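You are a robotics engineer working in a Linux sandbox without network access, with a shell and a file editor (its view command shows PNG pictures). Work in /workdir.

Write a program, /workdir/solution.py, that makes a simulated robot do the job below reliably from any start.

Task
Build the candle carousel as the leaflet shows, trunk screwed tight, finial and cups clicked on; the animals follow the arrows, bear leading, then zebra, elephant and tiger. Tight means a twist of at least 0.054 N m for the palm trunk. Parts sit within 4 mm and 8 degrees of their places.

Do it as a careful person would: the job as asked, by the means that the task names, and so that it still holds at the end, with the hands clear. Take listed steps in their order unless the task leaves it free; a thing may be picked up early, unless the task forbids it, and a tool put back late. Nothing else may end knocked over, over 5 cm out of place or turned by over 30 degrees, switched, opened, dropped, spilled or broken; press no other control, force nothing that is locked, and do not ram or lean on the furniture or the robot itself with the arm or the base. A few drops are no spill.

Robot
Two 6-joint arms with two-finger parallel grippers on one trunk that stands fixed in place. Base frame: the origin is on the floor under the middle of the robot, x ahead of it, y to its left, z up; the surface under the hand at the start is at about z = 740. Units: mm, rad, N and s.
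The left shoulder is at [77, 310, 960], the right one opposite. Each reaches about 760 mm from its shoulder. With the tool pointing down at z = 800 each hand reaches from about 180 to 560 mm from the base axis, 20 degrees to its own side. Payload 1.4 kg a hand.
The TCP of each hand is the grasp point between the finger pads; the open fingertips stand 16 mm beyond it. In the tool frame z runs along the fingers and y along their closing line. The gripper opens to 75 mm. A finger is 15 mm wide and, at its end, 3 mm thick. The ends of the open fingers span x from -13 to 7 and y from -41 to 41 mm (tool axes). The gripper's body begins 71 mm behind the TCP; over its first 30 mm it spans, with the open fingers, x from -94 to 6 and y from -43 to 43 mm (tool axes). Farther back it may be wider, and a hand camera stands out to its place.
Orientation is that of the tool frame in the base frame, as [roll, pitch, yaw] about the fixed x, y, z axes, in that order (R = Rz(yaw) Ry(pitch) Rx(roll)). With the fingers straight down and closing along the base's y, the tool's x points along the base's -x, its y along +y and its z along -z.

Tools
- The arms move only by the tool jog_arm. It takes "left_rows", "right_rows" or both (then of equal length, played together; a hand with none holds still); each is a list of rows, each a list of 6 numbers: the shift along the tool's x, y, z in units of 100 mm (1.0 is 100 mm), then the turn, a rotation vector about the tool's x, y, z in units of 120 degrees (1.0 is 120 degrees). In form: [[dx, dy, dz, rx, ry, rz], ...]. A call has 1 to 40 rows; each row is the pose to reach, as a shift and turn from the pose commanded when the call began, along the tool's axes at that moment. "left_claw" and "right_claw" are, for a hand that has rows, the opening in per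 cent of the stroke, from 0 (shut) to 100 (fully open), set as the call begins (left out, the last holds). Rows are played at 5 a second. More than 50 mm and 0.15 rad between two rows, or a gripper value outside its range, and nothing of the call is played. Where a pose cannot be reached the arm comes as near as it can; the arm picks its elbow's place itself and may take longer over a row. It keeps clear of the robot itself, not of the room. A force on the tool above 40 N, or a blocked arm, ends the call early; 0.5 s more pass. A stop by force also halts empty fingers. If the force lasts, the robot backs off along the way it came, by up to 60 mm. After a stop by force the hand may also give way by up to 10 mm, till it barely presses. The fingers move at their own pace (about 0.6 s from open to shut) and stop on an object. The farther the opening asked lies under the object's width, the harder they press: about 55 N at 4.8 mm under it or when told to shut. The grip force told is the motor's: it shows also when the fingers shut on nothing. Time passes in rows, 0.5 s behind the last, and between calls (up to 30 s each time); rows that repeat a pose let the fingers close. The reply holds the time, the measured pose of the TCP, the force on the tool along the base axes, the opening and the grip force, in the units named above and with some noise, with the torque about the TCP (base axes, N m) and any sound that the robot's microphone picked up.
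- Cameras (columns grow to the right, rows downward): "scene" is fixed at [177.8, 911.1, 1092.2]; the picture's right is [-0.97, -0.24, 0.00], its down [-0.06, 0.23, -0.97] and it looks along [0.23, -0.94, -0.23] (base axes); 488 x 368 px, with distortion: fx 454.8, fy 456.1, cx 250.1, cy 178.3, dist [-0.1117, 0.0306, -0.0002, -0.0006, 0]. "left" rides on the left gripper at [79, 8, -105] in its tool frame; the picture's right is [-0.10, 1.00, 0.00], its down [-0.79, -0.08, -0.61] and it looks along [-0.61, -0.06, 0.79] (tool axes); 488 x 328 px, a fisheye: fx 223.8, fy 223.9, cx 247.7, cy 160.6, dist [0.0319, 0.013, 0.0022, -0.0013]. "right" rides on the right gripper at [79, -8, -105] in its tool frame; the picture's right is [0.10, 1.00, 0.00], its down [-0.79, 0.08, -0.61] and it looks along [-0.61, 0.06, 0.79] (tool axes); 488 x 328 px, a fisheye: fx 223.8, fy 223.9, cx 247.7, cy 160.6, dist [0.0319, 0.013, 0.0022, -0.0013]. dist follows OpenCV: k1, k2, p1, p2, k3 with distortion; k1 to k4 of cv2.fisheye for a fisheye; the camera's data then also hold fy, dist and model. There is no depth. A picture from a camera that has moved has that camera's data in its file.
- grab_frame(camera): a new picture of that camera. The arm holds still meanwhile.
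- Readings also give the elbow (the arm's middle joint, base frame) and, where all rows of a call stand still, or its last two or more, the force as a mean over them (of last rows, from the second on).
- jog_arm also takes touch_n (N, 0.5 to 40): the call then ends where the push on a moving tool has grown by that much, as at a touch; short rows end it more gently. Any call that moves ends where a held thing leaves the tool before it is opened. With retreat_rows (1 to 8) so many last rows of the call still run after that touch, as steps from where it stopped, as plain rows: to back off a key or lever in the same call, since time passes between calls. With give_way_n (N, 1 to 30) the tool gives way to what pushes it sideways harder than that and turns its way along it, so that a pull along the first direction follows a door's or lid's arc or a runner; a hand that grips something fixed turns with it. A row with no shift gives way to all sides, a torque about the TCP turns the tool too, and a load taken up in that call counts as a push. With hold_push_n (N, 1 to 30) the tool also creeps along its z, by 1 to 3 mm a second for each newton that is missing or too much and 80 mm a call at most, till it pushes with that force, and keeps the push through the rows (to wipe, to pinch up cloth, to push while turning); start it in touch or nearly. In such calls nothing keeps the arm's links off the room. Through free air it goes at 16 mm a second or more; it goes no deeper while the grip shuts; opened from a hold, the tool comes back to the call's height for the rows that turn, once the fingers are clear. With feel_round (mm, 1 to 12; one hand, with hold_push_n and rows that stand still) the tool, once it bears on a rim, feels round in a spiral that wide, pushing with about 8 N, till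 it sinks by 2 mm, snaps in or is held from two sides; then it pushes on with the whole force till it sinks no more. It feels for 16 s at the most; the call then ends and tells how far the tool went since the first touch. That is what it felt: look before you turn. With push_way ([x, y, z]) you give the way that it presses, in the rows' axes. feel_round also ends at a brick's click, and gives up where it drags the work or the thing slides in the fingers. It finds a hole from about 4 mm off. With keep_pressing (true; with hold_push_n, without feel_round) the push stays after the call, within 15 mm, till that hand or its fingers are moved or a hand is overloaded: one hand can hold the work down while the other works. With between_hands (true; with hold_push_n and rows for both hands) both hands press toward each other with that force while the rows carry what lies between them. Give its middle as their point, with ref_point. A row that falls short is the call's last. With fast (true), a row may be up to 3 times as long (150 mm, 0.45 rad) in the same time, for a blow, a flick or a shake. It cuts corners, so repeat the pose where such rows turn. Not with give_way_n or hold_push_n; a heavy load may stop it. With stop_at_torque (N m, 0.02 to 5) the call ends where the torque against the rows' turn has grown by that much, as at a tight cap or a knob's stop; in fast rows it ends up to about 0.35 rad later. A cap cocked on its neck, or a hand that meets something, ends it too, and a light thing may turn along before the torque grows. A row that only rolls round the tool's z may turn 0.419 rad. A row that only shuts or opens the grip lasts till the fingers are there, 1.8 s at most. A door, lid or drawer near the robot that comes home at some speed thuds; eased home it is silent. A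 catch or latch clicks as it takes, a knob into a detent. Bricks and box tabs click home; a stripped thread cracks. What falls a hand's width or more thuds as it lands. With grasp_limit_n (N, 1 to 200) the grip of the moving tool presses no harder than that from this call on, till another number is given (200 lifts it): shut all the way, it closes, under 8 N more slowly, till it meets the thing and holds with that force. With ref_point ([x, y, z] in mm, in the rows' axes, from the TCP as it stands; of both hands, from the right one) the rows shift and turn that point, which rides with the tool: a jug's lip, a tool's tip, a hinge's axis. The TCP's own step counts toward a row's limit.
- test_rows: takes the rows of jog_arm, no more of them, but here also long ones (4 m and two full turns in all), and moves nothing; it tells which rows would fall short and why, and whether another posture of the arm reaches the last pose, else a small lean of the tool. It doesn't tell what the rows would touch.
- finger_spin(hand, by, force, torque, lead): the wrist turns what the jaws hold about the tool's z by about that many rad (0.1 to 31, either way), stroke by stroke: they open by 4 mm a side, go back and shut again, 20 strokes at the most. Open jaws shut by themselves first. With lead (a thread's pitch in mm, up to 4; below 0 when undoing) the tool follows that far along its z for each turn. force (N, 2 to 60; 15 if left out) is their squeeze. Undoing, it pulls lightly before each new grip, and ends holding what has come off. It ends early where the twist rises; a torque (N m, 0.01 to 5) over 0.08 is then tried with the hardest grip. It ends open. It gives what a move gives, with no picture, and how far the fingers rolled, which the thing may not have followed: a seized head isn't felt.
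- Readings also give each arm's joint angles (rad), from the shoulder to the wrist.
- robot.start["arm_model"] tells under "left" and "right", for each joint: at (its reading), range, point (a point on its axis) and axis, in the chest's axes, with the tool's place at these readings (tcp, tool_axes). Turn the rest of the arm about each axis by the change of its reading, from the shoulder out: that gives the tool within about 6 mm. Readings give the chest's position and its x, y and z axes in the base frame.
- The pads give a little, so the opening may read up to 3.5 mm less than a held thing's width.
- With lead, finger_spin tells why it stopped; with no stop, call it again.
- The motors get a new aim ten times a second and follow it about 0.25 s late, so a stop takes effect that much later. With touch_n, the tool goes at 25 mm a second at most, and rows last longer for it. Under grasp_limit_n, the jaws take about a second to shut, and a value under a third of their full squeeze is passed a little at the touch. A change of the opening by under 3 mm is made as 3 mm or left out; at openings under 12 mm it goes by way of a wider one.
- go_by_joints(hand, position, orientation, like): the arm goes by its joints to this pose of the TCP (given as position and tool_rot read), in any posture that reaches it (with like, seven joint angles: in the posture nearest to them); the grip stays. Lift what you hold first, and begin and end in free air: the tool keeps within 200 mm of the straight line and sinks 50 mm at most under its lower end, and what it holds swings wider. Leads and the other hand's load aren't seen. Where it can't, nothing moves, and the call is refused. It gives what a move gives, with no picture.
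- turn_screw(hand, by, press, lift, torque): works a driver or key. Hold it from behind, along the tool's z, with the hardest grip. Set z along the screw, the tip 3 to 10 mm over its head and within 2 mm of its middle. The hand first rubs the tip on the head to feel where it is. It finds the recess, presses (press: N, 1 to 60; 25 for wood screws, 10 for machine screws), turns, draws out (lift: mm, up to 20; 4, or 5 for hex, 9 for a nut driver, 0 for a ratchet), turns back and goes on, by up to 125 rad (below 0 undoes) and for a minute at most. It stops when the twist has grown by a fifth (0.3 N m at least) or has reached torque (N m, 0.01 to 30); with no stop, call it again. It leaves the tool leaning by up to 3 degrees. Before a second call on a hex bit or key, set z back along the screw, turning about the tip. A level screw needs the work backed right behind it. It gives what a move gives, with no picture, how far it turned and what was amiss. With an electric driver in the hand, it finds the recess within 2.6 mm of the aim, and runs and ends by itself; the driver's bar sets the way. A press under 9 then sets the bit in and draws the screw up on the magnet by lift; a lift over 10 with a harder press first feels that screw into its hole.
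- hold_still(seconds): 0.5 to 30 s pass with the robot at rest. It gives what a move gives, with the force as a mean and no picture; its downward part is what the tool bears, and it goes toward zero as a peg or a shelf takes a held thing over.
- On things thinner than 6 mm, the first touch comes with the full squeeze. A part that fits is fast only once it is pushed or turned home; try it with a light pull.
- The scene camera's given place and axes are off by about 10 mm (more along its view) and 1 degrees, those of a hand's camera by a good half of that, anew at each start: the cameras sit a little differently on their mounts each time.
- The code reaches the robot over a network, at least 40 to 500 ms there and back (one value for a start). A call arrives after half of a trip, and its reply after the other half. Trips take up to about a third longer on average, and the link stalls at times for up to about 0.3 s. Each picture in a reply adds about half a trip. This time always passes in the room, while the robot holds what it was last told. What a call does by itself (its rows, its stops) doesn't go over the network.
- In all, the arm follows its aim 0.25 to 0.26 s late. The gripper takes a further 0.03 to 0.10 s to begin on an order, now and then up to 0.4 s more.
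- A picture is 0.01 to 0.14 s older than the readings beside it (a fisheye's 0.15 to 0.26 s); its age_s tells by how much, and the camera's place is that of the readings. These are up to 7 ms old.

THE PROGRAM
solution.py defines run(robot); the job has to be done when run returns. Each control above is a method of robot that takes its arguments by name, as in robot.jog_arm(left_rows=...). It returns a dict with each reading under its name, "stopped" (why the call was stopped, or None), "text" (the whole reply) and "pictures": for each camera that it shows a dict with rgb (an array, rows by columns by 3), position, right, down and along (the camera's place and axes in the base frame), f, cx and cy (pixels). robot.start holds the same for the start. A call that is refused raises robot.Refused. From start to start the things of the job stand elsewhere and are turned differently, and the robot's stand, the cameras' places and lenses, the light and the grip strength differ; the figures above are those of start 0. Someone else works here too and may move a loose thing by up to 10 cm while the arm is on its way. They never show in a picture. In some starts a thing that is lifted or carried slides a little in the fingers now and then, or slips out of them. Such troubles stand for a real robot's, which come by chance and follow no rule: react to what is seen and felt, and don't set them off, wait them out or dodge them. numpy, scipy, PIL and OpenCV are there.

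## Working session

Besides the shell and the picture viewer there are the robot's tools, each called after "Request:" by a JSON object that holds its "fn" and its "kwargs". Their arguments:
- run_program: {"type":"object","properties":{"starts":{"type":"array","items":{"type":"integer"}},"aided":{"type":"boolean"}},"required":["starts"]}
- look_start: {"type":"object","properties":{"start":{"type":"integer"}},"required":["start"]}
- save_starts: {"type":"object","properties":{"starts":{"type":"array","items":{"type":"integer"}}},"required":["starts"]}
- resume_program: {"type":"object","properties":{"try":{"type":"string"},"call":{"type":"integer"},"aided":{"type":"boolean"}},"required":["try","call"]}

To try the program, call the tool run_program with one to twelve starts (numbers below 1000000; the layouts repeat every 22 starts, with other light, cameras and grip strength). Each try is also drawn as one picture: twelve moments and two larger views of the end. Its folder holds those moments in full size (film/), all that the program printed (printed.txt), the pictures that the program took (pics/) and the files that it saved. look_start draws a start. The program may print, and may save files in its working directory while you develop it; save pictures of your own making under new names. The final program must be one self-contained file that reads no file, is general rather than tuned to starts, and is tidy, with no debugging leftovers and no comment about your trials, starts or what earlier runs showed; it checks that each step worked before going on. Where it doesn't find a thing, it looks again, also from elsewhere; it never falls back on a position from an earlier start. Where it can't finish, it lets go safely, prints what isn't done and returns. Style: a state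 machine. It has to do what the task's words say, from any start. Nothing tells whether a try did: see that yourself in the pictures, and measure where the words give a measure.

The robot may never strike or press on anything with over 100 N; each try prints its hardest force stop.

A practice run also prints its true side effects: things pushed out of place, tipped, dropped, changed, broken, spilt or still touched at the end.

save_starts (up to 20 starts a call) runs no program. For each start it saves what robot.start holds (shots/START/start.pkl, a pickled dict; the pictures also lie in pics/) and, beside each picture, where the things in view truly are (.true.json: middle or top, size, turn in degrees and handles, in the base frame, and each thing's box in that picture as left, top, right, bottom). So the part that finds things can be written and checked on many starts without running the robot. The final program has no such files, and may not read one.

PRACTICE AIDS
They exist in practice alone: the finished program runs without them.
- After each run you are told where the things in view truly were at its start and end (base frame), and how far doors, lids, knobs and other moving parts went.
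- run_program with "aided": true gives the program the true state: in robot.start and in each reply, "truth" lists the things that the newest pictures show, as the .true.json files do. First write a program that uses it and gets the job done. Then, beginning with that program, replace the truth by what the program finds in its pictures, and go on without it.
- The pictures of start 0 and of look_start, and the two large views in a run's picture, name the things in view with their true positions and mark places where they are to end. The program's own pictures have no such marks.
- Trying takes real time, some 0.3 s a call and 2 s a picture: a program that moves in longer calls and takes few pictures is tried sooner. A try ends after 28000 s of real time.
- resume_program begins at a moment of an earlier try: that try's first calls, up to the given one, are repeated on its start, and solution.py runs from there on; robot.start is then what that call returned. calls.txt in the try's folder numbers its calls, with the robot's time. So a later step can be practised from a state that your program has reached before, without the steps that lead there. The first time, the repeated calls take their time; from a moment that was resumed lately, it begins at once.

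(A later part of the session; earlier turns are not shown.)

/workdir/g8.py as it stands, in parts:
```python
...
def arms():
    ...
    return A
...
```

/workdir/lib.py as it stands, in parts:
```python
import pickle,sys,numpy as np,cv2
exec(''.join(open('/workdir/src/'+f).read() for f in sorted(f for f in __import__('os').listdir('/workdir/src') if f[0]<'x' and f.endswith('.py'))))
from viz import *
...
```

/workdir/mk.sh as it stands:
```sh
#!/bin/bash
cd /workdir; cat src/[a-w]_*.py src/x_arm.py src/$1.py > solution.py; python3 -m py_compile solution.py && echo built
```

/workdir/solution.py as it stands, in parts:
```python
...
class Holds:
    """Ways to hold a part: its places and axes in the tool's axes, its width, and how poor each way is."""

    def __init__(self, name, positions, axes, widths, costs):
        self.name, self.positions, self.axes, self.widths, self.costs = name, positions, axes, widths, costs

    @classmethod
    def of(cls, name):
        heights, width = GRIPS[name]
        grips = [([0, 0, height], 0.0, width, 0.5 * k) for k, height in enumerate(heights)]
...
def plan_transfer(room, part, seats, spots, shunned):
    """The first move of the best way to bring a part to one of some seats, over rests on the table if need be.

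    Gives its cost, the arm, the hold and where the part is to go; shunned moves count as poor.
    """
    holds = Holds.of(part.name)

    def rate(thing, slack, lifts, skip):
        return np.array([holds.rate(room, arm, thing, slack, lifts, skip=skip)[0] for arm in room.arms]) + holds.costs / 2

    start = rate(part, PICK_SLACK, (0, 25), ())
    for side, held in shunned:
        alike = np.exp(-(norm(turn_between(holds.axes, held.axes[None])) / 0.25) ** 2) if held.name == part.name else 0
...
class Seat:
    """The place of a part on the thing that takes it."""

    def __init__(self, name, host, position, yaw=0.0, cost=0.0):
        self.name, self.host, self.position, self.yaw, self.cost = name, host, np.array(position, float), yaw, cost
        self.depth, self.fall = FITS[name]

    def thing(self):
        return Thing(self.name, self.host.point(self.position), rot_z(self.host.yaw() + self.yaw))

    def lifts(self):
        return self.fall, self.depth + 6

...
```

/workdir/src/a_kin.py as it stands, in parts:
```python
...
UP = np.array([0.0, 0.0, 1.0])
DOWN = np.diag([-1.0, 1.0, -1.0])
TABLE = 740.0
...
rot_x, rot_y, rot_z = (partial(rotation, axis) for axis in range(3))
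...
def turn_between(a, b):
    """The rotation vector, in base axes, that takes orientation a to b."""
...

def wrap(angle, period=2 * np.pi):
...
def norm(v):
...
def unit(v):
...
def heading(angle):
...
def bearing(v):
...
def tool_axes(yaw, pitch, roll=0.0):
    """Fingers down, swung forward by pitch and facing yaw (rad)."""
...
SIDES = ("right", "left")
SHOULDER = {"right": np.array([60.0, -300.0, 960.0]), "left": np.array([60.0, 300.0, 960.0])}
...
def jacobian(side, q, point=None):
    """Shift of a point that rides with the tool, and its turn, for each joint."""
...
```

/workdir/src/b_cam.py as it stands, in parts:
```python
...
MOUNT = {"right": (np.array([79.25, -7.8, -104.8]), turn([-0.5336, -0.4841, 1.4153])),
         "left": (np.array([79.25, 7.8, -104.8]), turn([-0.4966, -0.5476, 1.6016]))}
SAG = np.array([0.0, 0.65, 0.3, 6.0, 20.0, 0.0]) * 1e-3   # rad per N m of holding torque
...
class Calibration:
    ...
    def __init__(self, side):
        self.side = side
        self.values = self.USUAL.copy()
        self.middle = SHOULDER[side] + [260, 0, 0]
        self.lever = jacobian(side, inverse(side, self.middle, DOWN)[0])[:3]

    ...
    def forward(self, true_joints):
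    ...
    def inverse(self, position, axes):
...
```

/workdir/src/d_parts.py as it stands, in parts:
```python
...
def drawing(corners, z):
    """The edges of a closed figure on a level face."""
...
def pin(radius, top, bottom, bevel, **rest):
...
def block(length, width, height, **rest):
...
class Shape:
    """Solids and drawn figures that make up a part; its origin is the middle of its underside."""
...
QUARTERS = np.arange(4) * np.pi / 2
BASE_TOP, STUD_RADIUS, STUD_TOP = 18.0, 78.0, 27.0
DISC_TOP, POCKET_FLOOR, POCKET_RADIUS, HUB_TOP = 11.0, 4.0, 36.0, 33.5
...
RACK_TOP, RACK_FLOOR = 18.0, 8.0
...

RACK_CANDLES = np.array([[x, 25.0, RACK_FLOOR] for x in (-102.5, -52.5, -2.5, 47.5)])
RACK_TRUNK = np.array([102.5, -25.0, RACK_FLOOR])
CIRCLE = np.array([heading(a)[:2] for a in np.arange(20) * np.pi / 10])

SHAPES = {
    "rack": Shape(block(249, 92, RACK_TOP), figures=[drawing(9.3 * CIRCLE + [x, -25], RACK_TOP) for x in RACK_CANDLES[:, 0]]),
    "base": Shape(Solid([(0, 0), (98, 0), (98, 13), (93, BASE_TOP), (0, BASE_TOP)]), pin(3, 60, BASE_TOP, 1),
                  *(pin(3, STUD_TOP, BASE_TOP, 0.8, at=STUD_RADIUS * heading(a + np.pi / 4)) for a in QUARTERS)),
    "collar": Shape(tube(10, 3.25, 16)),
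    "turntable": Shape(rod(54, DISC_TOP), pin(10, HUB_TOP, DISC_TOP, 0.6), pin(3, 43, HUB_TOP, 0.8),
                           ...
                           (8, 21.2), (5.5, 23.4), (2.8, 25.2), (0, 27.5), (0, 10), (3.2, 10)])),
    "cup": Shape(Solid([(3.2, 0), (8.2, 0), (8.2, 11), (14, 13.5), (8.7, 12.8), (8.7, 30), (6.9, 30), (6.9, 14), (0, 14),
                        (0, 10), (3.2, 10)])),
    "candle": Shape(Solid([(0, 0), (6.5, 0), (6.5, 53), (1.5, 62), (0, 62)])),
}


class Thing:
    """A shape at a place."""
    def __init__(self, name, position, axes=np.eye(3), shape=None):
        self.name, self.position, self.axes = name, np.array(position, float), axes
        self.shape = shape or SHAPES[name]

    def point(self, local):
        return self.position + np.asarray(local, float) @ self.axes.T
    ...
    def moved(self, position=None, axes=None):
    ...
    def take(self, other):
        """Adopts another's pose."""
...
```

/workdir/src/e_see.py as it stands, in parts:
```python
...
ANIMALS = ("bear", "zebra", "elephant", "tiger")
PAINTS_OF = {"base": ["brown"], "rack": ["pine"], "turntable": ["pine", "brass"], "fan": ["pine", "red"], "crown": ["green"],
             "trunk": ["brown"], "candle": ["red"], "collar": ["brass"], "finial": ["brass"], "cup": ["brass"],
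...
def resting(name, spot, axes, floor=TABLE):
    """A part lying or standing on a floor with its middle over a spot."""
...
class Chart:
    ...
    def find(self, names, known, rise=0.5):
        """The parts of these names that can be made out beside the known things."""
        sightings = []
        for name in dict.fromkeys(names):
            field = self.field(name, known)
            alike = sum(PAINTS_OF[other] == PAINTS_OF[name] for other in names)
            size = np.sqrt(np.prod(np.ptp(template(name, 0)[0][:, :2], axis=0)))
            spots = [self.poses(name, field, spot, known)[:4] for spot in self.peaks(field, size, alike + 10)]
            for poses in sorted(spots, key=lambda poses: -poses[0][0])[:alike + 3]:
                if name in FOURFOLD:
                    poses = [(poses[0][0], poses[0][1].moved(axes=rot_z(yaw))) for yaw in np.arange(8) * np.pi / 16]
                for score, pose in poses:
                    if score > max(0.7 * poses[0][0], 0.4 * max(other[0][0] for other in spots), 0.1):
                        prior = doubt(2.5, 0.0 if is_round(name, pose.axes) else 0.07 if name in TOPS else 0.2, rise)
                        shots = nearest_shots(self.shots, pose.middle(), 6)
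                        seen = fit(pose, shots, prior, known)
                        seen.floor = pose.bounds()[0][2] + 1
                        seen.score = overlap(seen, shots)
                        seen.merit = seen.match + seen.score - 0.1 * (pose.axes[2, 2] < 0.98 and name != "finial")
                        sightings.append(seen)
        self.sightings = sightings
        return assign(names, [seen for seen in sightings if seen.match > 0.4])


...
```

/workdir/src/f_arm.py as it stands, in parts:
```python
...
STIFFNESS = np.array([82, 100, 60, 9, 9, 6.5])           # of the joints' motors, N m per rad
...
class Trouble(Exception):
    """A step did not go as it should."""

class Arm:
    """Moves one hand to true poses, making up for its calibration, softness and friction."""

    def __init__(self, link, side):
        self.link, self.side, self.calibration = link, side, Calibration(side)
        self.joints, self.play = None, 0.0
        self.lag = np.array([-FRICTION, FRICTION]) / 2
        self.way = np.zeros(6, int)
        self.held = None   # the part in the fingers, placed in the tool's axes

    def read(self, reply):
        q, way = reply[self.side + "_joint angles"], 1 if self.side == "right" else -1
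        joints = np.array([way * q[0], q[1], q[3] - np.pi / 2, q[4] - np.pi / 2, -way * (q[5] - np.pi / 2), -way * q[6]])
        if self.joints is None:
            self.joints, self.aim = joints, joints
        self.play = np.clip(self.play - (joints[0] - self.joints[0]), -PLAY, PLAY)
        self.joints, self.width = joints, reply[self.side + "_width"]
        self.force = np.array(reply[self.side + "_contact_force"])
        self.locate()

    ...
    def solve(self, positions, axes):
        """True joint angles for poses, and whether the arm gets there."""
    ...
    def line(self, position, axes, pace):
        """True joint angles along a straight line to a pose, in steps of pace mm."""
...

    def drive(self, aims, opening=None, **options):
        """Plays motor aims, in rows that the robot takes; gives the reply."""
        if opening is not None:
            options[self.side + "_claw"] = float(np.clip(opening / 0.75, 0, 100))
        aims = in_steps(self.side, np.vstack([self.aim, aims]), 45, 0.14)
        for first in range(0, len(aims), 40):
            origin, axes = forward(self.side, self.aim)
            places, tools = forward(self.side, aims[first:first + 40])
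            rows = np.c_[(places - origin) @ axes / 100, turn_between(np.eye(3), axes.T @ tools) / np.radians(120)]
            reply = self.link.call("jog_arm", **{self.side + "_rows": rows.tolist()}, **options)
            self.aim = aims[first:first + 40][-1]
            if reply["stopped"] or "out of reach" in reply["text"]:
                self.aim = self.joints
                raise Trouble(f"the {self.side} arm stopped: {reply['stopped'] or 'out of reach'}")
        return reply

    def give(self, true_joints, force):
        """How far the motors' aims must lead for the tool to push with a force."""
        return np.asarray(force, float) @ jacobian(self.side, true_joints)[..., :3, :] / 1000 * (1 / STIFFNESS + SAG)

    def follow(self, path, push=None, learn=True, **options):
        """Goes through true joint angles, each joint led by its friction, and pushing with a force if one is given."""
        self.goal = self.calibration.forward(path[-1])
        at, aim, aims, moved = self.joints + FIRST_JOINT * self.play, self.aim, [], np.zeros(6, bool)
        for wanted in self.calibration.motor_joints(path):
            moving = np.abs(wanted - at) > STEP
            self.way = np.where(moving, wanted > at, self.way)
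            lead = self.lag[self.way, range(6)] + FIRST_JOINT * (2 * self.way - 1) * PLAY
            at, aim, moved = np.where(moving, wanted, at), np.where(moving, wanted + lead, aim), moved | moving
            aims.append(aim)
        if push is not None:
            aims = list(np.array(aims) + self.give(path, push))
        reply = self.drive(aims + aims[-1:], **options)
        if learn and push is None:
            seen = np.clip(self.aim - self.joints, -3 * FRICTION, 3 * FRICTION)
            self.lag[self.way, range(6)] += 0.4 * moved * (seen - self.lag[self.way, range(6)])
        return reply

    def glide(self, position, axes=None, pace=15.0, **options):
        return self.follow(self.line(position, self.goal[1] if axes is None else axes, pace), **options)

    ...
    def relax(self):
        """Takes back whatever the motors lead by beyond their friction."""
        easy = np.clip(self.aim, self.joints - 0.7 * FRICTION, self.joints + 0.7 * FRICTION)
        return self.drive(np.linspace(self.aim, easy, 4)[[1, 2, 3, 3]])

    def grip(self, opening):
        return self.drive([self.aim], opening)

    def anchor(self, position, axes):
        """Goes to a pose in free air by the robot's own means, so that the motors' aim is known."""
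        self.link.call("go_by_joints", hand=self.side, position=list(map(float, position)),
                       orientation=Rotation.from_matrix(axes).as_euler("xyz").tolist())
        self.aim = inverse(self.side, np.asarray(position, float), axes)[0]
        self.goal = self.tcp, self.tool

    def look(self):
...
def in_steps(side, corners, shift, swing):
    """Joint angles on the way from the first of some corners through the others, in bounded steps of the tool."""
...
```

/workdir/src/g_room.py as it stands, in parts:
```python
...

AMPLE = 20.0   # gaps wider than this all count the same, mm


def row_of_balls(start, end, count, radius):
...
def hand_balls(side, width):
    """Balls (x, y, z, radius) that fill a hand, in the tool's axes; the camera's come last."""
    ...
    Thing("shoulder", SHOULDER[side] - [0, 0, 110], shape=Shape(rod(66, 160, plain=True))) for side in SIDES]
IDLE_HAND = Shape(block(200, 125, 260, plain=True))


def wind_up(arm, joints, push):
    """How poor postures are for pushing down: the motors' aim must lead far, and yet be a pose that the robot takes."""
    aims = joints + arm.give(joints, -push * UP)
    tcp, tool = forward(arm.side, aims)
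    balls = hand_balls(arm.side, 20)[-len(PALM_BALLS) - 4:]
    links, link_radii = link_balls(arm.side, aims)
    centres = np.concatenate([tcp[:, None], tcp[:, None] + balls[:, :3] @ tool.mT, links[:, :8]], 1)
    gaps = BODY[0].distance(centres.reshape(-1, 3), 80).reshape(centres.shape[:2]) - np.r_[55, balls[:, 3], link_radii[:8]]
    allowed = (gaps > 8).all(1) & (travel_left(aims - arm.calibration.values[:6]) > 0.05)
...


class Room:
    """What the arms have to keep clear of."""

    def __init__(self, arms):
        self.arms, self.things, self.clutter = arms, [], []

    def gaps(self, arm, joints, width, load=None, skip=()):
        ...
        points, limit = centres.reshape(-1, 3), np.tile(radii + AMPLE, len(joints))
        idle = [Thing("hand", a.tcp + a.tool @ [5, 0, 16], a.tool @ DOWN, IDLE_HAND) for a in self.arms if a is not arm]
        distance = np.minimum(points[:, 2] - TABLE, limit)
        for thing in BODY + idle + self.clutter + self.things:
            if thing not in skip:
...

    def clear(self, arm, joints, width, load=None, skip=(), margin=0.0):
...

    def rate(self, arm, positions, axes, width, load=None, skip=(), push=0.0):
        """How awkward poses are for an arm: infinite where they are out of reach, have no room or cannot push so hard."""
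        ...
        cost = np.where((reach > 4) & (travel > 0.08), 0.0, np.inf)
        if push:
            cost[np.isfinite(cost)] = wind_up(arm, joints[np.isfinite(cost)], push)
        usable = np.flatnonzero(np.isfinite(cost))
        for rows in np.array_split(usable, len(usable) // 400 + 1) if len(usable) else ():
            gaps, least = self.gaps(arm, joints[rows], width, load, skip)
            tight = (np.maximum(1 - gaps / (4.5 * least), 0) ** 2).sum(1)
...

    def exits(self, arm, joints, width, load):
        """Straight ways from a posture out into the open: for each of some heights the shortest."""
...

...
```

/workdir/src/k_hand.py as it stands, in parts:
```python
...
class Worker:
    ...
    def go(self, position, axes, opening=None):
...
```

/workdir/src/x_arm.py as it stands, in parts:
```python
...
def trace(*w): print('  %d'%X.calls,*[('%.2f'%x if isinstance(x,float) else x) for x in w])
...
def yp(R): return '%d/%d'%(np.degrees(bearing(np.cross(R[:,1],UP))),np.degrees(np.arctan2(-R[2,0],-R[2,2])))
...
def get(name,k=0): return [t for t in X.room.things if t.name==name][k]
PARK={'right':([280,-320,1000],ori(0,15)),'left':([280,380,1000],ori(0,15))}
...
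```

```bash
cd /workdir; cp -r src src_old2; mkdir -p exp; mv src/x_* exp/
python3 - <<'E'
import re
def sub(f,a,b):
    s=open('src/'+f).read(); assert s.count(a)==1,(f,a,s.count(a)); open('src/'+f,'w').write(s.replace(a,b))
sub('b_cam.py','''        self.side = side
        self.values = self.USUAL.copy()''','''        self.side, self.values, self.table_hue = side, self.USUAL.copy(), None''')
sub('d_parts.py','''        self.shape = shape or SHAPES[name]
''','''        self.shape = shape or SHAPES[name]
        self.seat, self.fast = None, False
''')
sub('d_parts.py','''RACK_CANDLES = np.array([[x, 25.0, RACK_FLOOR] for x in (-102.5, -52.5, -2.5, 47.5)])
RACK_TRUNK = np.array([102.5, -25.0, RACK_FLOOR])
''','''RACK_HOLES = np.array([[x, -25.0] for x in (-102.5, -52.5, -2.5, 47.5)])
''')
sub('d_parts.py','drawing(9.3 * CIRCLE + [x, -25], RACK_TOP) for x in RACK_CANDLES[:, 0]','drawing(9.3 * CIRCLE + hole, RACK_TOP) for hole in RACK_HOLES')
sub('d_parts.py','(8.2, 11), (14, 13.5), (8.7, 12.8)','(8.2, 11), (14, 12.5), (14, 13.7), (8.7, 12.8)')
sub('d_parts.py','''(0, 62)])),
}
''','''(0, 62)])),
}
FAN_ON_ROD = Shape(*SHAPES["fan"].solids, pin(3, 38, 28, 1))
''')
sub('e_see.py','''        self.sightings = sightings
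''','''        self.sightings = sightings  # DBG
''')
sub('f_arm.py','''class Arm:
''','''class Link:
    """The robot's controls; keeps the arms' readings and counts the clicks that were heard."""

    def __init__(self, robot):
        self.robot, self.clicks = robot, 0
        self.arms = [Arm(self, side) for side in SIDES]
        for arm in self.arms:
            arm.read(robot.start)

    def call(self, control, **arguments):
        try:
            reply = getattr(self.robot, control)(**arguments)
        except self.robot.Refused as refusal:
            raise Trouble(f"{control} was refused: {refusal}") from refusal
        if "t" in reply:
            self.clicks += "snap" in (reply.get("heard") or "")
            for arm in self.arms:
                arm.read(reply)
        return reply


class Arm:
''')
sub('f_arm.py','''        self.joints, self.play = None, 0.0
''','''        self.joints, self.goal, self.play = None, None, 0.0
''')
sub('f_arm.py','''        self.force = np.array(reply[self.side + "_contact_force"])
''','''        self.force = np.array(reply[self.side + "_contact_force"])  # DBG
''')
sub('f_arm.py','''    def follow(self, path, push=None, learn=True, **options):
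        """Goes through true joint angles, each joint led by its friction, and pushing with a force if one is given."""''',
'''    def follow(self, path, push=0.0, learn=True):
        """Goes through true joint angles, each joint led by its friction, and pushing down with so many newtons."""''')
sub('f_arm.py','''        if push is not None:
            aims = list(np.array(aims) + self.give(path, push))
        reply = self.drive(aims + aims[-1:], **options)
        if learn and push is None:''','''        if push:
            aims = list(np.array(aims) + self.give(path, push)) + aims[-1:]
        self.drive(aims + aims[-1:])
        if learn and not push:''')
sub('f_arm.py','''(seen - self.lag[self.way, range(6)])
        return reply
''','''(seen - self.lag[self.way, range(6)])
''')
sub('f_arm.py','''    def give(self, true_joints, force):
        """How far the motors' aims must lead for the tool to push with a force."""
        return np.asarray(force, float) @ jacobian(self.side, true_joints)[..., :3, :] / 1000 * (1 / STIFFNESS + SAG)''',
'''    def give(self, true_joints, push):
        """How far the motors' aims must lead for the tool to push down with so many newtons."""
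        return -push * jacobian(self.side, true_joints)[..., 2, :] / 1000 * (1 / STIFFNESS + SAG)''')
sub('f_arm.py','''    def glide(self, position, axes=None, pace=15.0, **options):
        return self.follow(self.line(position, self.goal[1] if axes is None else axes, pace), **options)''',
'''    def glide(self, position, axes=None, pace=15.0, learn=True):
        self.follow(self.line(position, self.goal[1] if axes is None else axes, pace), learn=learn)''')
sub('f_arm.py','''    def drive(self, aims, opening=None, **options):
        """Plays motor aims, in rows that the robot takes; gives the reply."""
        if opening is not None:
            options[self.side + "_claw"] = float(np.clip(opening / 0.75, 0, 100))
''','''    def drive(self, aims, opening=None):
        """Plays motor aims, in rows that the robot takes."""
        claw = {} if opening is None else {self.side + "_claw": float(np.clip(opening / 0.75, 0, 100))}
''')
sub('f_arm.py','rows.tolist()}, **options)','rows.tolist()}, **claw)')
sub('f_arm.py','''                self.aim = self.joints
                raise Trouble(f"the {self.side} arm stopped: {reply['stopped'] or 'out of reach'}")
        return reply
''','''                self.aim, self.goal = self.joints, (self.tcp, self.tool)
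                raise Trouble(reply["stopped"] or f"a pose was out of the {self.side} hand's reach")
''')
sub('f_arm.py','        return self.drive(np.linspace(self.aim, easy','        self.drive(np.linspace(self.aim, easy')
sub('f_arm.py','        return self.drive([self.aim], opening)','        self.drive([self.aim], opening)')
sub('f_arm.py','''    def anchor(self, position, axes):
        """Goes to a pose in free air by the robot's own means, so that the motors' aim is known."""
        self.link.call("go_by_joints", hand=self.side, position=list(map(float, position)),
                       orientation=Rotation.from_matrix(axes).as_euler("xyz").tolist())
        self.aim = inverse(self.side, np.asarray(position, float), axes)[0]
        self.goal = self.tcp, self.tool
''','''    def anchor(self):
        """Commands the pose that the hand has, in free air, by the robot's own means, so that the motors' aim is known."""
        aim = self.joints
        position, axes = forward(self.side, aim)
        self.link.call("go_by_joints", hand=self.side, position=position.tolist(),
                       orientation=Rotation.from_matrix(axes).as_euler("xyz").tolist())
        self.aim, self.goal = aim, (self.tcp, self.tool)

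    def swing(self, position, axes):
        """Goes straight by its joints to a pose, high over everything."""
        self.follow(in_steps(self.side, [self.true_joints, self.solve(position, axes)[0]], 44, 0.13), learn=False)
''')
sub('g_room.py','''IDLE_HAND = Shape(block(200, 125, 260, plain=True))
''','''PARK, PARK_AXES = {"right": np.array([280.0, -320, 1000]), "left": np.array([280.0, 380, 1000])}, tool_axes(0.0, 0.26)
IDLE_HAND = {side: Thing("hand", PARK[other] + PARK_AXES @ [5, 0, 16], PARK_AXES @ DOWN, Shape(block(200, 125, 260, plain=True)))
             for side, other in zip(SIDES, SIDES[::-1])}
''')
sub('g_room.py','arm.give(joints, -push * UP)','arm.give(joints, push)')
sub('g_room.py','''    """What the arms have to keep clear of."""

    def __init__(self, arms):
        self.arms, self.things, self.clutter = arms, [], []
''','''    """The things on the table, and the room that they leave the arms; an arm is parked while the other works."""

    def __init__(self, arms):
        self.arms, self.things, self.clutter = arms, [], None

    def named(self, name):
        return [thing for thing in self.things if thing.name == name]

    def carousel(self):
        return [thing for thing in self.things if thing.seat or thing.name == "base"]

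    def correct(self, thing, seen):
        """Takes note of where a thing was seen; the carousel moves as a whole."""
        if thing not in self.carousel():
            return thing.take(seen)
        base = self.named("base")[0]
        base.position = base.position + (seen.position - thing.position) * [1, 1, 0]
        if thing is base:
            base.axes = rot_z(seen.yaw())
        elif thing.name == "turntable":
            thing.seat.yaw = seen.yaw() - base.yaw()
        for part in sorted(self.things, key=lambda part: part.position[2]):
            if part.seat:
                part.take(part.seat.thing())

    def leeway(self, points, skip=()):
        """How far some points on the table lie from everything else."""
        flat = np.c_[points.reshape(-1, 3)[:, :2], np.full(points.size // 3, TABLE + 5)]
        distance = np.minimum(flat[:, 0] - self.clutter.front, 90)
        for thing in [self.clutter] + self.things:
            if thing not in skip:
                distance = thing.distance(flat, distance.clip(0))
        return distance.reshape(points.shape[:-1])

    def free_spots(self, part):
        """Some places on the table, for either hand, where a part can rest with room about it."""
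        grid = np.stack(np.meshgrid(np.arange(240, 620, 15.0), np.arange(-450, 220, 15.0), TABLE), -1).reshape(-1, 3)
        leeway = self.leeway(grid, [part]) - np.ptp(part.shape.box[:, :2], axis=0).max() / 2
        cramped = np.where(leeway > 12, 5 * np.maximum(55 - leeway, 0), np.inf)
        wishes = [part.position[:2], (340, -320), (350, -30), (350, 160), (500, -330)]
        return grid[sorted({(norm(grid[:, :2] - wish) + cramped).argmin() for wish in wishes})]
''')
sub('g_room.py','''        idle = [Thing("hand", a.tcp + a.tool @ [5, 0, 16], a.tool @ DOWN, IDLE_HAND) for a in self.arms if a is not arm]
''','')
sub('g_room.py','BODY + idle + self.clutter + self.things','BODY + [IDLE_HAND[arm.side], self.clutter] + self.things')
sub('g_room.py','''    def exits(self''','''    def viewpoints(self, arm, target, count):
        """Poses from which a hand's camera sees a point, from sides as different as can be."""
        yaws = bearing(target - SHOULDER[arm.side]) + np.linspace(-1.2, 1.2, 5)
        yaw, pitch, roll, back = map(np.ravel, np.meshgrid(yaws, [-0.3, 0.1, 0.5, 0.9], [-0.4, 0, 0.4], [110, 160, 220]))
        axes = tool_axes(yaw, pitch, roll)
        places = target - back[:, None] * axes[..., 2]
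        sights = unit(places + axes @ MOUNT[arm.side][0] - target)
        costs = self.rate(arm, places, axes, WIDE_OPEN) + back / 50 + 8 * np.maximum(0.7 - sights[:, 2], 0)
        costs[(places[:, 2] < TABLE + 90) | ~self.clear(arm, arm.solve(places, axes)[0], WIDE_OPEN, margin=16)] = np.inf
        chosen = []
        while len(chosen) < count and np.isfinite(costs.min()):
            chosen.append(costs.argmin())
            costs += 6 * np.exp(-(norm(sights - sights[chosen[-1]]) / 0.4) ** 2)
        return [(places[row], axes[row]) for row in sorted(chosen, key=lambda row: yaw[row])]

    def exits(self''')
sub('g_room.py','''AMPLE = 20.0   # gaps wider than this all count the same, mm
''','''AMPLE = 20.0   # gaps wider than this all count the same, mm
WIDE_OPEN = 75.0
''')
E
cat > src/h_plan.py <<'E'

# ------------------------------------------------- planning grips and moves

SPINS = rot_z(np.radians(np.arange(0, 360, 10)))
PICK_SLACK, DROP_SLACK = 14.0, 8.0   # how much wider than a part the fingers stand, mm
LIFTS = (0, 25)                      # the heights over a loose part at which the hand needs room, mm
EXTRA_MOVE = 6.0                     # the cost of setting a part down on the way

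# Where a part is gripped: heights over its underside, and its width there.
GRIPS = {"collar": ((9,), 20), "turntable": ((25,), 20), "trunk": ((60, 50, 38), 17.5), "crown": ((16.5,), 16),
         "fan": ((21,), 22), "finial": ((15.5,), 20.5), "cup": ((23, 26), 17.5), "candle": ((43, 31), 13),
         **{name: ((24,), 13) for name in ANIMALS}}

# The thing that takes a part, how high over its underside, how far the part goes down from its first touch,
# and how much of that it may slide by itself.
FITS = {"collar": ("base", BASE_TOP, 42, 30), "turntable": ("base", 34, 26, 12),
        **{name: ("turntable", POCKET_FLOOR, 7, 0) for name in ANIMALS},
        "trunk": ("turntable", 34, 9, 4), "crown": ("trunk", 70, 60, 45), "fan": ("trunk", 92, 38, 24),
        "finial": ("fan", 29, 9, 1), "cup": ("base", BASE_TOP, 9, 2), "candle": ("cup", 14, 16, 5)}


class Seat:
    """The place of a part on the thing that takes it."""

    def __init__(self, name, host, offset=(0, 0, 0), yaw=0.0):
        self.name, self.host, self.yaw, self.cost = name, host, yaw, 0.0
        _, height, self.depth, self.slide = FITS[name]
        self.position = height * UP + offset
        self.lifts = self.slide, self.depth + 14

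    def thing(self, host=None):
        host = host or self.host
        return Thing(self.name, host.point(self.position), rot_z(host.yaw() + self.yaw))


def pocket(name, turntable, angle):
    """An animal's seat; it faces anticlockwise, as the arrows do."""
    return Seat(name, turntable, POCKET_RADIUS * heading(angle), angle + np.pi / 2)


def free_seats(room, name):
    """The seats that the next part of some name may take."""
    hosts = [thing for thing in room.carousel() if thing.name == FITS[name][0]]
    if name == "turntable":
        return [Seat(name, base, yaw=bearing(base.position - SHOULDER["right"]) + np.pi / 4 - base.yaw()) for base in hosts]
    if name in ANIMALS:
        placed = [thing for thing in room.carousel() if thing.name in ANIMALS]
        angles = [bearing(other.seat.position) + (ANIMALS.index(other.name) - ANIMALS.index(name)) * np.pi / 2 for other in placed]
        return [pocket(name, hosts[0], angle) for angle in angles[:1] or QUARTERS]
    offsets = STUD_RADIUS * heading(QUARTERS + np.pi / 4) if name == "cup" else np.zeros((1, 3))
    seats = [Seat(name, host, offset) for host in hosts for offset in offsets]
    return [seat for seat in seats
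            if all(norm(seat.thing().position - other.position) > 20 for other in room.named(name) if other.seat)]


class Holds:
    """Ways to hold a part: its places and axes in the tool's axes, its width, and how poor each way is."""

    def __init__(self, name, positions, axes, widths, costs, spins=SPINS):
        self.name, self.positions, self.axes, self.widths, self.costs = name, positions, axes, widths, costs
        self.spins = spins[:1] if name in ANIMALS else spins

    @classmethod
    @cache
    def of(cls, name):
        heights, width = GRIPS[name]
        grips = [([0, 0, height], 0.0, width, 0.8 * k) for k, height in enumerate(heights)]
        if name in ANIMALS:
            tail, nose = SHAPES[name].box[:, 0]
            grips += [([0, 0, heights[0]], np.pi, width, 0.0)]
            grips += [([(tail + nose) / 2, 0, heights[0]], spin, nose - tail, 8.0) for spin in (-np.pi / 2, np.pi / 2)]
        rows = [([0, 0, depth] - tool_axes(spin, pitch).T @ point, tool_axes(spin, pitch).T, width,
                 cost + (depth / 8) ** 2 + 0.8 * (pitch - 0.2) ** 2)
                for point, spin, width, cost in grips for pitch in np.radians(np.arange(-175, 181, 5)) for depth in (3, 7, 11)]
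        positions, axes, widths, costs = map(np.array, zip(*rows))
        balls = np.array([hand_balls("right", width + 5) for width in widths])
        gaps = SHAPES[name].distance(((balls[..., :3] - positions[:, None]) @ axes - UP).reshape(-1, 3))
        free = (gaps.reshape(len(rows), -1) > balls[..., 3] * 1.2).all(1)
        return cls(name, positions[free], axes[free], widths[free], costs[free])

    @classmethod
    def single(cls, held, spins=SPINS):
        return cls(held.name, held.position[None], held.axes[None], np.array([held.width]), np.zeros(1), spins)

    def thing(self, row):
        held = Thing(self.name, self.positions[row], self.axes[row])
        held.width = self.widths[row]
        return held

    def options(self, room, arm, thing, slack, lifts, skip=(), push=0.0):
        """For each hold and each turn about the part's axis: the cost, place and axes of the hand."""
        tools = (thing.axes @ self.spins)[None] @ self.axes.mT[:, None]
        places = thing.position - np.matvec(tools, self.positions[:, None])
        costs = np.where((tools[..., 2, 2] < 0.1) & (tools[..., 2, 0] < 0.75) & (np.abs(tools[..., 2, 1]) < 0.45),
                         10 * tools[..., 2, 1] ** 2 + self.costs[:, None] / 2, np.inf)
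        for width in np.unique(self.widths):
            for lift in lifts:
                left = np.isfinite(costs) & (self.widths == width)[:, None]
                costs[left] += room.rate(arm, places[left] + lift * UP, tools[left], width + slack, skip,
                                         push * (lift == lifts[0])) / len(lifts)
        return costs, places, tools

    def rate(self, room, thing, slack, lifts, skip=(), push=0.0):
        """For each arm and hold the cost of having the part at a place, and at heights over it."""
        return np.array([self.options(room, arm, thing, slack, lifts, skip, push)[0].min(1) for arm in room.arms])


def rests_for(room, part):
    """Poses in which a part can be set down on the table: upright, or on the way there."""
    attitudes = [np.eye(3)] + ([] if part.axes[2, 2] > 0.9 else [part.axes] if part.axes[2, 2] > -0.7 else [rot_y(np.pi / 2)])
    return [resting(part.name, spot, rot_z(yaw) @ axes) for spot in room.free_spots(part) for axes in attitudes
            for yaw in (np.arange(7) * 2 * np.pi / 7 if part.name in ANIMALS or axes[2, 2] < 0.9 else [0.0])]


def shunning(holds, shunned):
    """Extra costs for the holds that resemble those that have failed."""
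    costs = np.zeros((len(SIDES), len(holds.axes)))
    for side, held in shunned:
        costs[SIDES.index(side)] += 3 * np.exp(-(norm(turn_between(holds.axes, held.axes[None])) / 0.25) ** 2)
    return costs


def plan_transfer(room, part, seats, shunned):
    """The first move of the best way to bring a part to one of some seats, over rests on the table if need be.

    Gives the arm, the hold and where the part is to go.
    """
    holds = Holds.of(part.name)
    start = holds.rate(room, part, PICK_SLACK, LIFTS) + shunning(holds, shunned)
    stops = list(seats)
    costs = [holds.rate(room, seat.thing(), DROP_SLACK, seat.lifts, [part]) + seat.cost for seat in seats]
    onward = np.min(costs, 0)
    if (start + onward).min() > start.min() + onward.min() + EXTRA_MOVE:
        rests = rests_for(room, part)
        at_rest = np.array([holds.rate(room, rest, PICK_SLACK, LIFTS, [part]) for rest in rests])
        for _ in range(2):
            to_go = (at_rest + onward).min((1, 2)) + EXTRA_MOVE
            onward = np.minimum(onward, (at_rest + to_go[:, None, None]).min(0))
        stops += rests
        costs += list(at_rest + to_go[:, None, None])
    total = start + np.array(costs)
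    stop, side, row = np.unravel_index(total.argmin(), total.shape)
    trace("plan", part.name, part.position, total.min(), "start", start[side, row], SIDES[side], yp(holds.axes[row].T), holds.positions[row], "->", stops[stop].thing().position if stop < len(seats) else ("rest", stops[stop].position))
    if not np.isfinite(total.min()):
        raise Trouble(f"no hand can bring the {part.name} to its place")
    return room.arms[side], holds.thing(row), stops[stop]


def price_pockets(room, seats):
    """Charges each of the bear's seats with the trouble that the animals behind it will then give."""
    for k, name in enumerate(ANIMALS[1:], 1):
        for animal in room.named(name):
            holds = Holds.of(name)
            start = holds.rate(room, animal, PICK_SLACK, LIFTS)
            for seat in seats:
                behind = pocket(name, seat.host, bearing(seat.position) - k * np.pi / 2)
                seat.cost += min((start + holds.rate(room, behind.thing(), DROP_SLACK, behind.lifts)).min(), EXTRA_MOVE + 4)


def plan_grip(room, part, push, shunned):
    """The arm and the hold that suit best for pushing down on a seated part."""
    holds = Holds.of(part.name)
    costs = holds.rate(room, part, DROP_SLACK, (0, 14), push=push) + shunning(holds, shunned)
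    side, row = np.unravel_index(costs.argmin(), costs.shape)
    trace("grip plan", part.name, costs.min(), SIDES[side], yp(holds.axes[row].T), holds.positions[row])
    if not np.isfinite(costs.min()):
        raise Trouble(f"no hand can push on the {part.name}")
    return room.arms[side], holds.thing(row)


def plan_strokes(room, trunk, push):
    """The arm, the hold, the hand's first axes and the angle of the longest clockwise stroke about the trunk."""
    holds = Holds.of("trunk")
    costs, _, tools = map(np.array, zip(*(holds.options(room, arm, trunk, PICK_SLACK, (0,), push=push) for arm in room.arms)))
    costs[:, np.abs(holds.axes[:, 2, 2]) < 0.75] = np.inf
    for steps in (11, 8, 5):
        along = sum(np.roll(costs, k, 2) for k in range(steps + 1))
        best = side, row, _ = np.unravel_index(along.argmin(), along.shape)
        if np.isfinite(along[best]):
            trace("strokes", SIDES[side], yp(tools[best]), holds.positions[row], steps, along[best] / (steps + 1))
            return room.arms[side], holds.thing(row), tools[best], steps * 2 * np.pi / len(SPINS)
    raise Trouble("no hand has room to turn the trunk")


HANDY_RANGE, FAR_RANGE = 460.0, 495.0   # from the right shoulder; beyond the second the far studs are out of reach
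TRAIL = 153.0                           # the towed base swivels about a point this far behind the cup


def range_of(position):
    return norm((position - SHOULDER["right"])[..., :2])


def plan_tow(room, base):
    """The clicked cup and the free shift by which the base is best drawn into handy range."""
    cups = [cup for cup in room.named("cup") if cup.fast]
    ways, lengths = heading(np.radians(np.arange(160, 270, 10))), np.arange(0, 150, 10.0)
    places = base.position + ways[:, None] * lengths[:, None]
    leeway = room.leeway(places[:, :, None] + 98 * heading(np.arange(36) * np.pi / 18), room.carousel()).min(2)
    free = np.logical_and.accumulate(leeway > np.minimum(leeway[:, :1] - 3, 25), 1)
    askew = np.array([np.arccos(ways @ unit((cup.position - base.position) * [1, 1, 0])) for cup in cups])
    costs = np.where(free, np.maximum(range_of(places) - HANDY_RANGE, 0), np.inf) + lengths * (0.2 + askew[..., None] ** 2)
    cup, way, length = np.unravel_index(costs.argmin(), costs.shape)
    return cups[cup], ways[way] * lengths[length]


def towed(base, cup, shift):
    """Where the base gets to when a cup on it is drawn along a straight line."""
    lead = bearing(cup.position - base.position)
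    askew = wrap(lead - bearing(shift))
    swing = rot_z(2 * np.arctan(np.tan(askew / 2) * np.exp(-norm(shift) / TRAIL)) - askew)
    return base.moved(cup.position + shift + swing @ (base.position - cup.position), swing @ base.axes)
E
python3 - <<'E'
def sub(f,a,b):
    s=open('/workdir/src/'+f).read(); assert s.count(a)==1,(f,a,s.count(a)); open('/workdir/src/'+f,'w').write(s.replace(a,b))
sub('g_room.py','def rate(self, arm, positions, axes, width, load=None, skip=(), push=0.0):','def rate(self, arm, positions, axes, width, skip=(), push=0.0):')
sub('g_room.py','self.gaps(arm, joints[rows], width, load, skip)','self.gaps(arm, joints[rows], width, skip=skip)')
E
```

```text
(no output)
```

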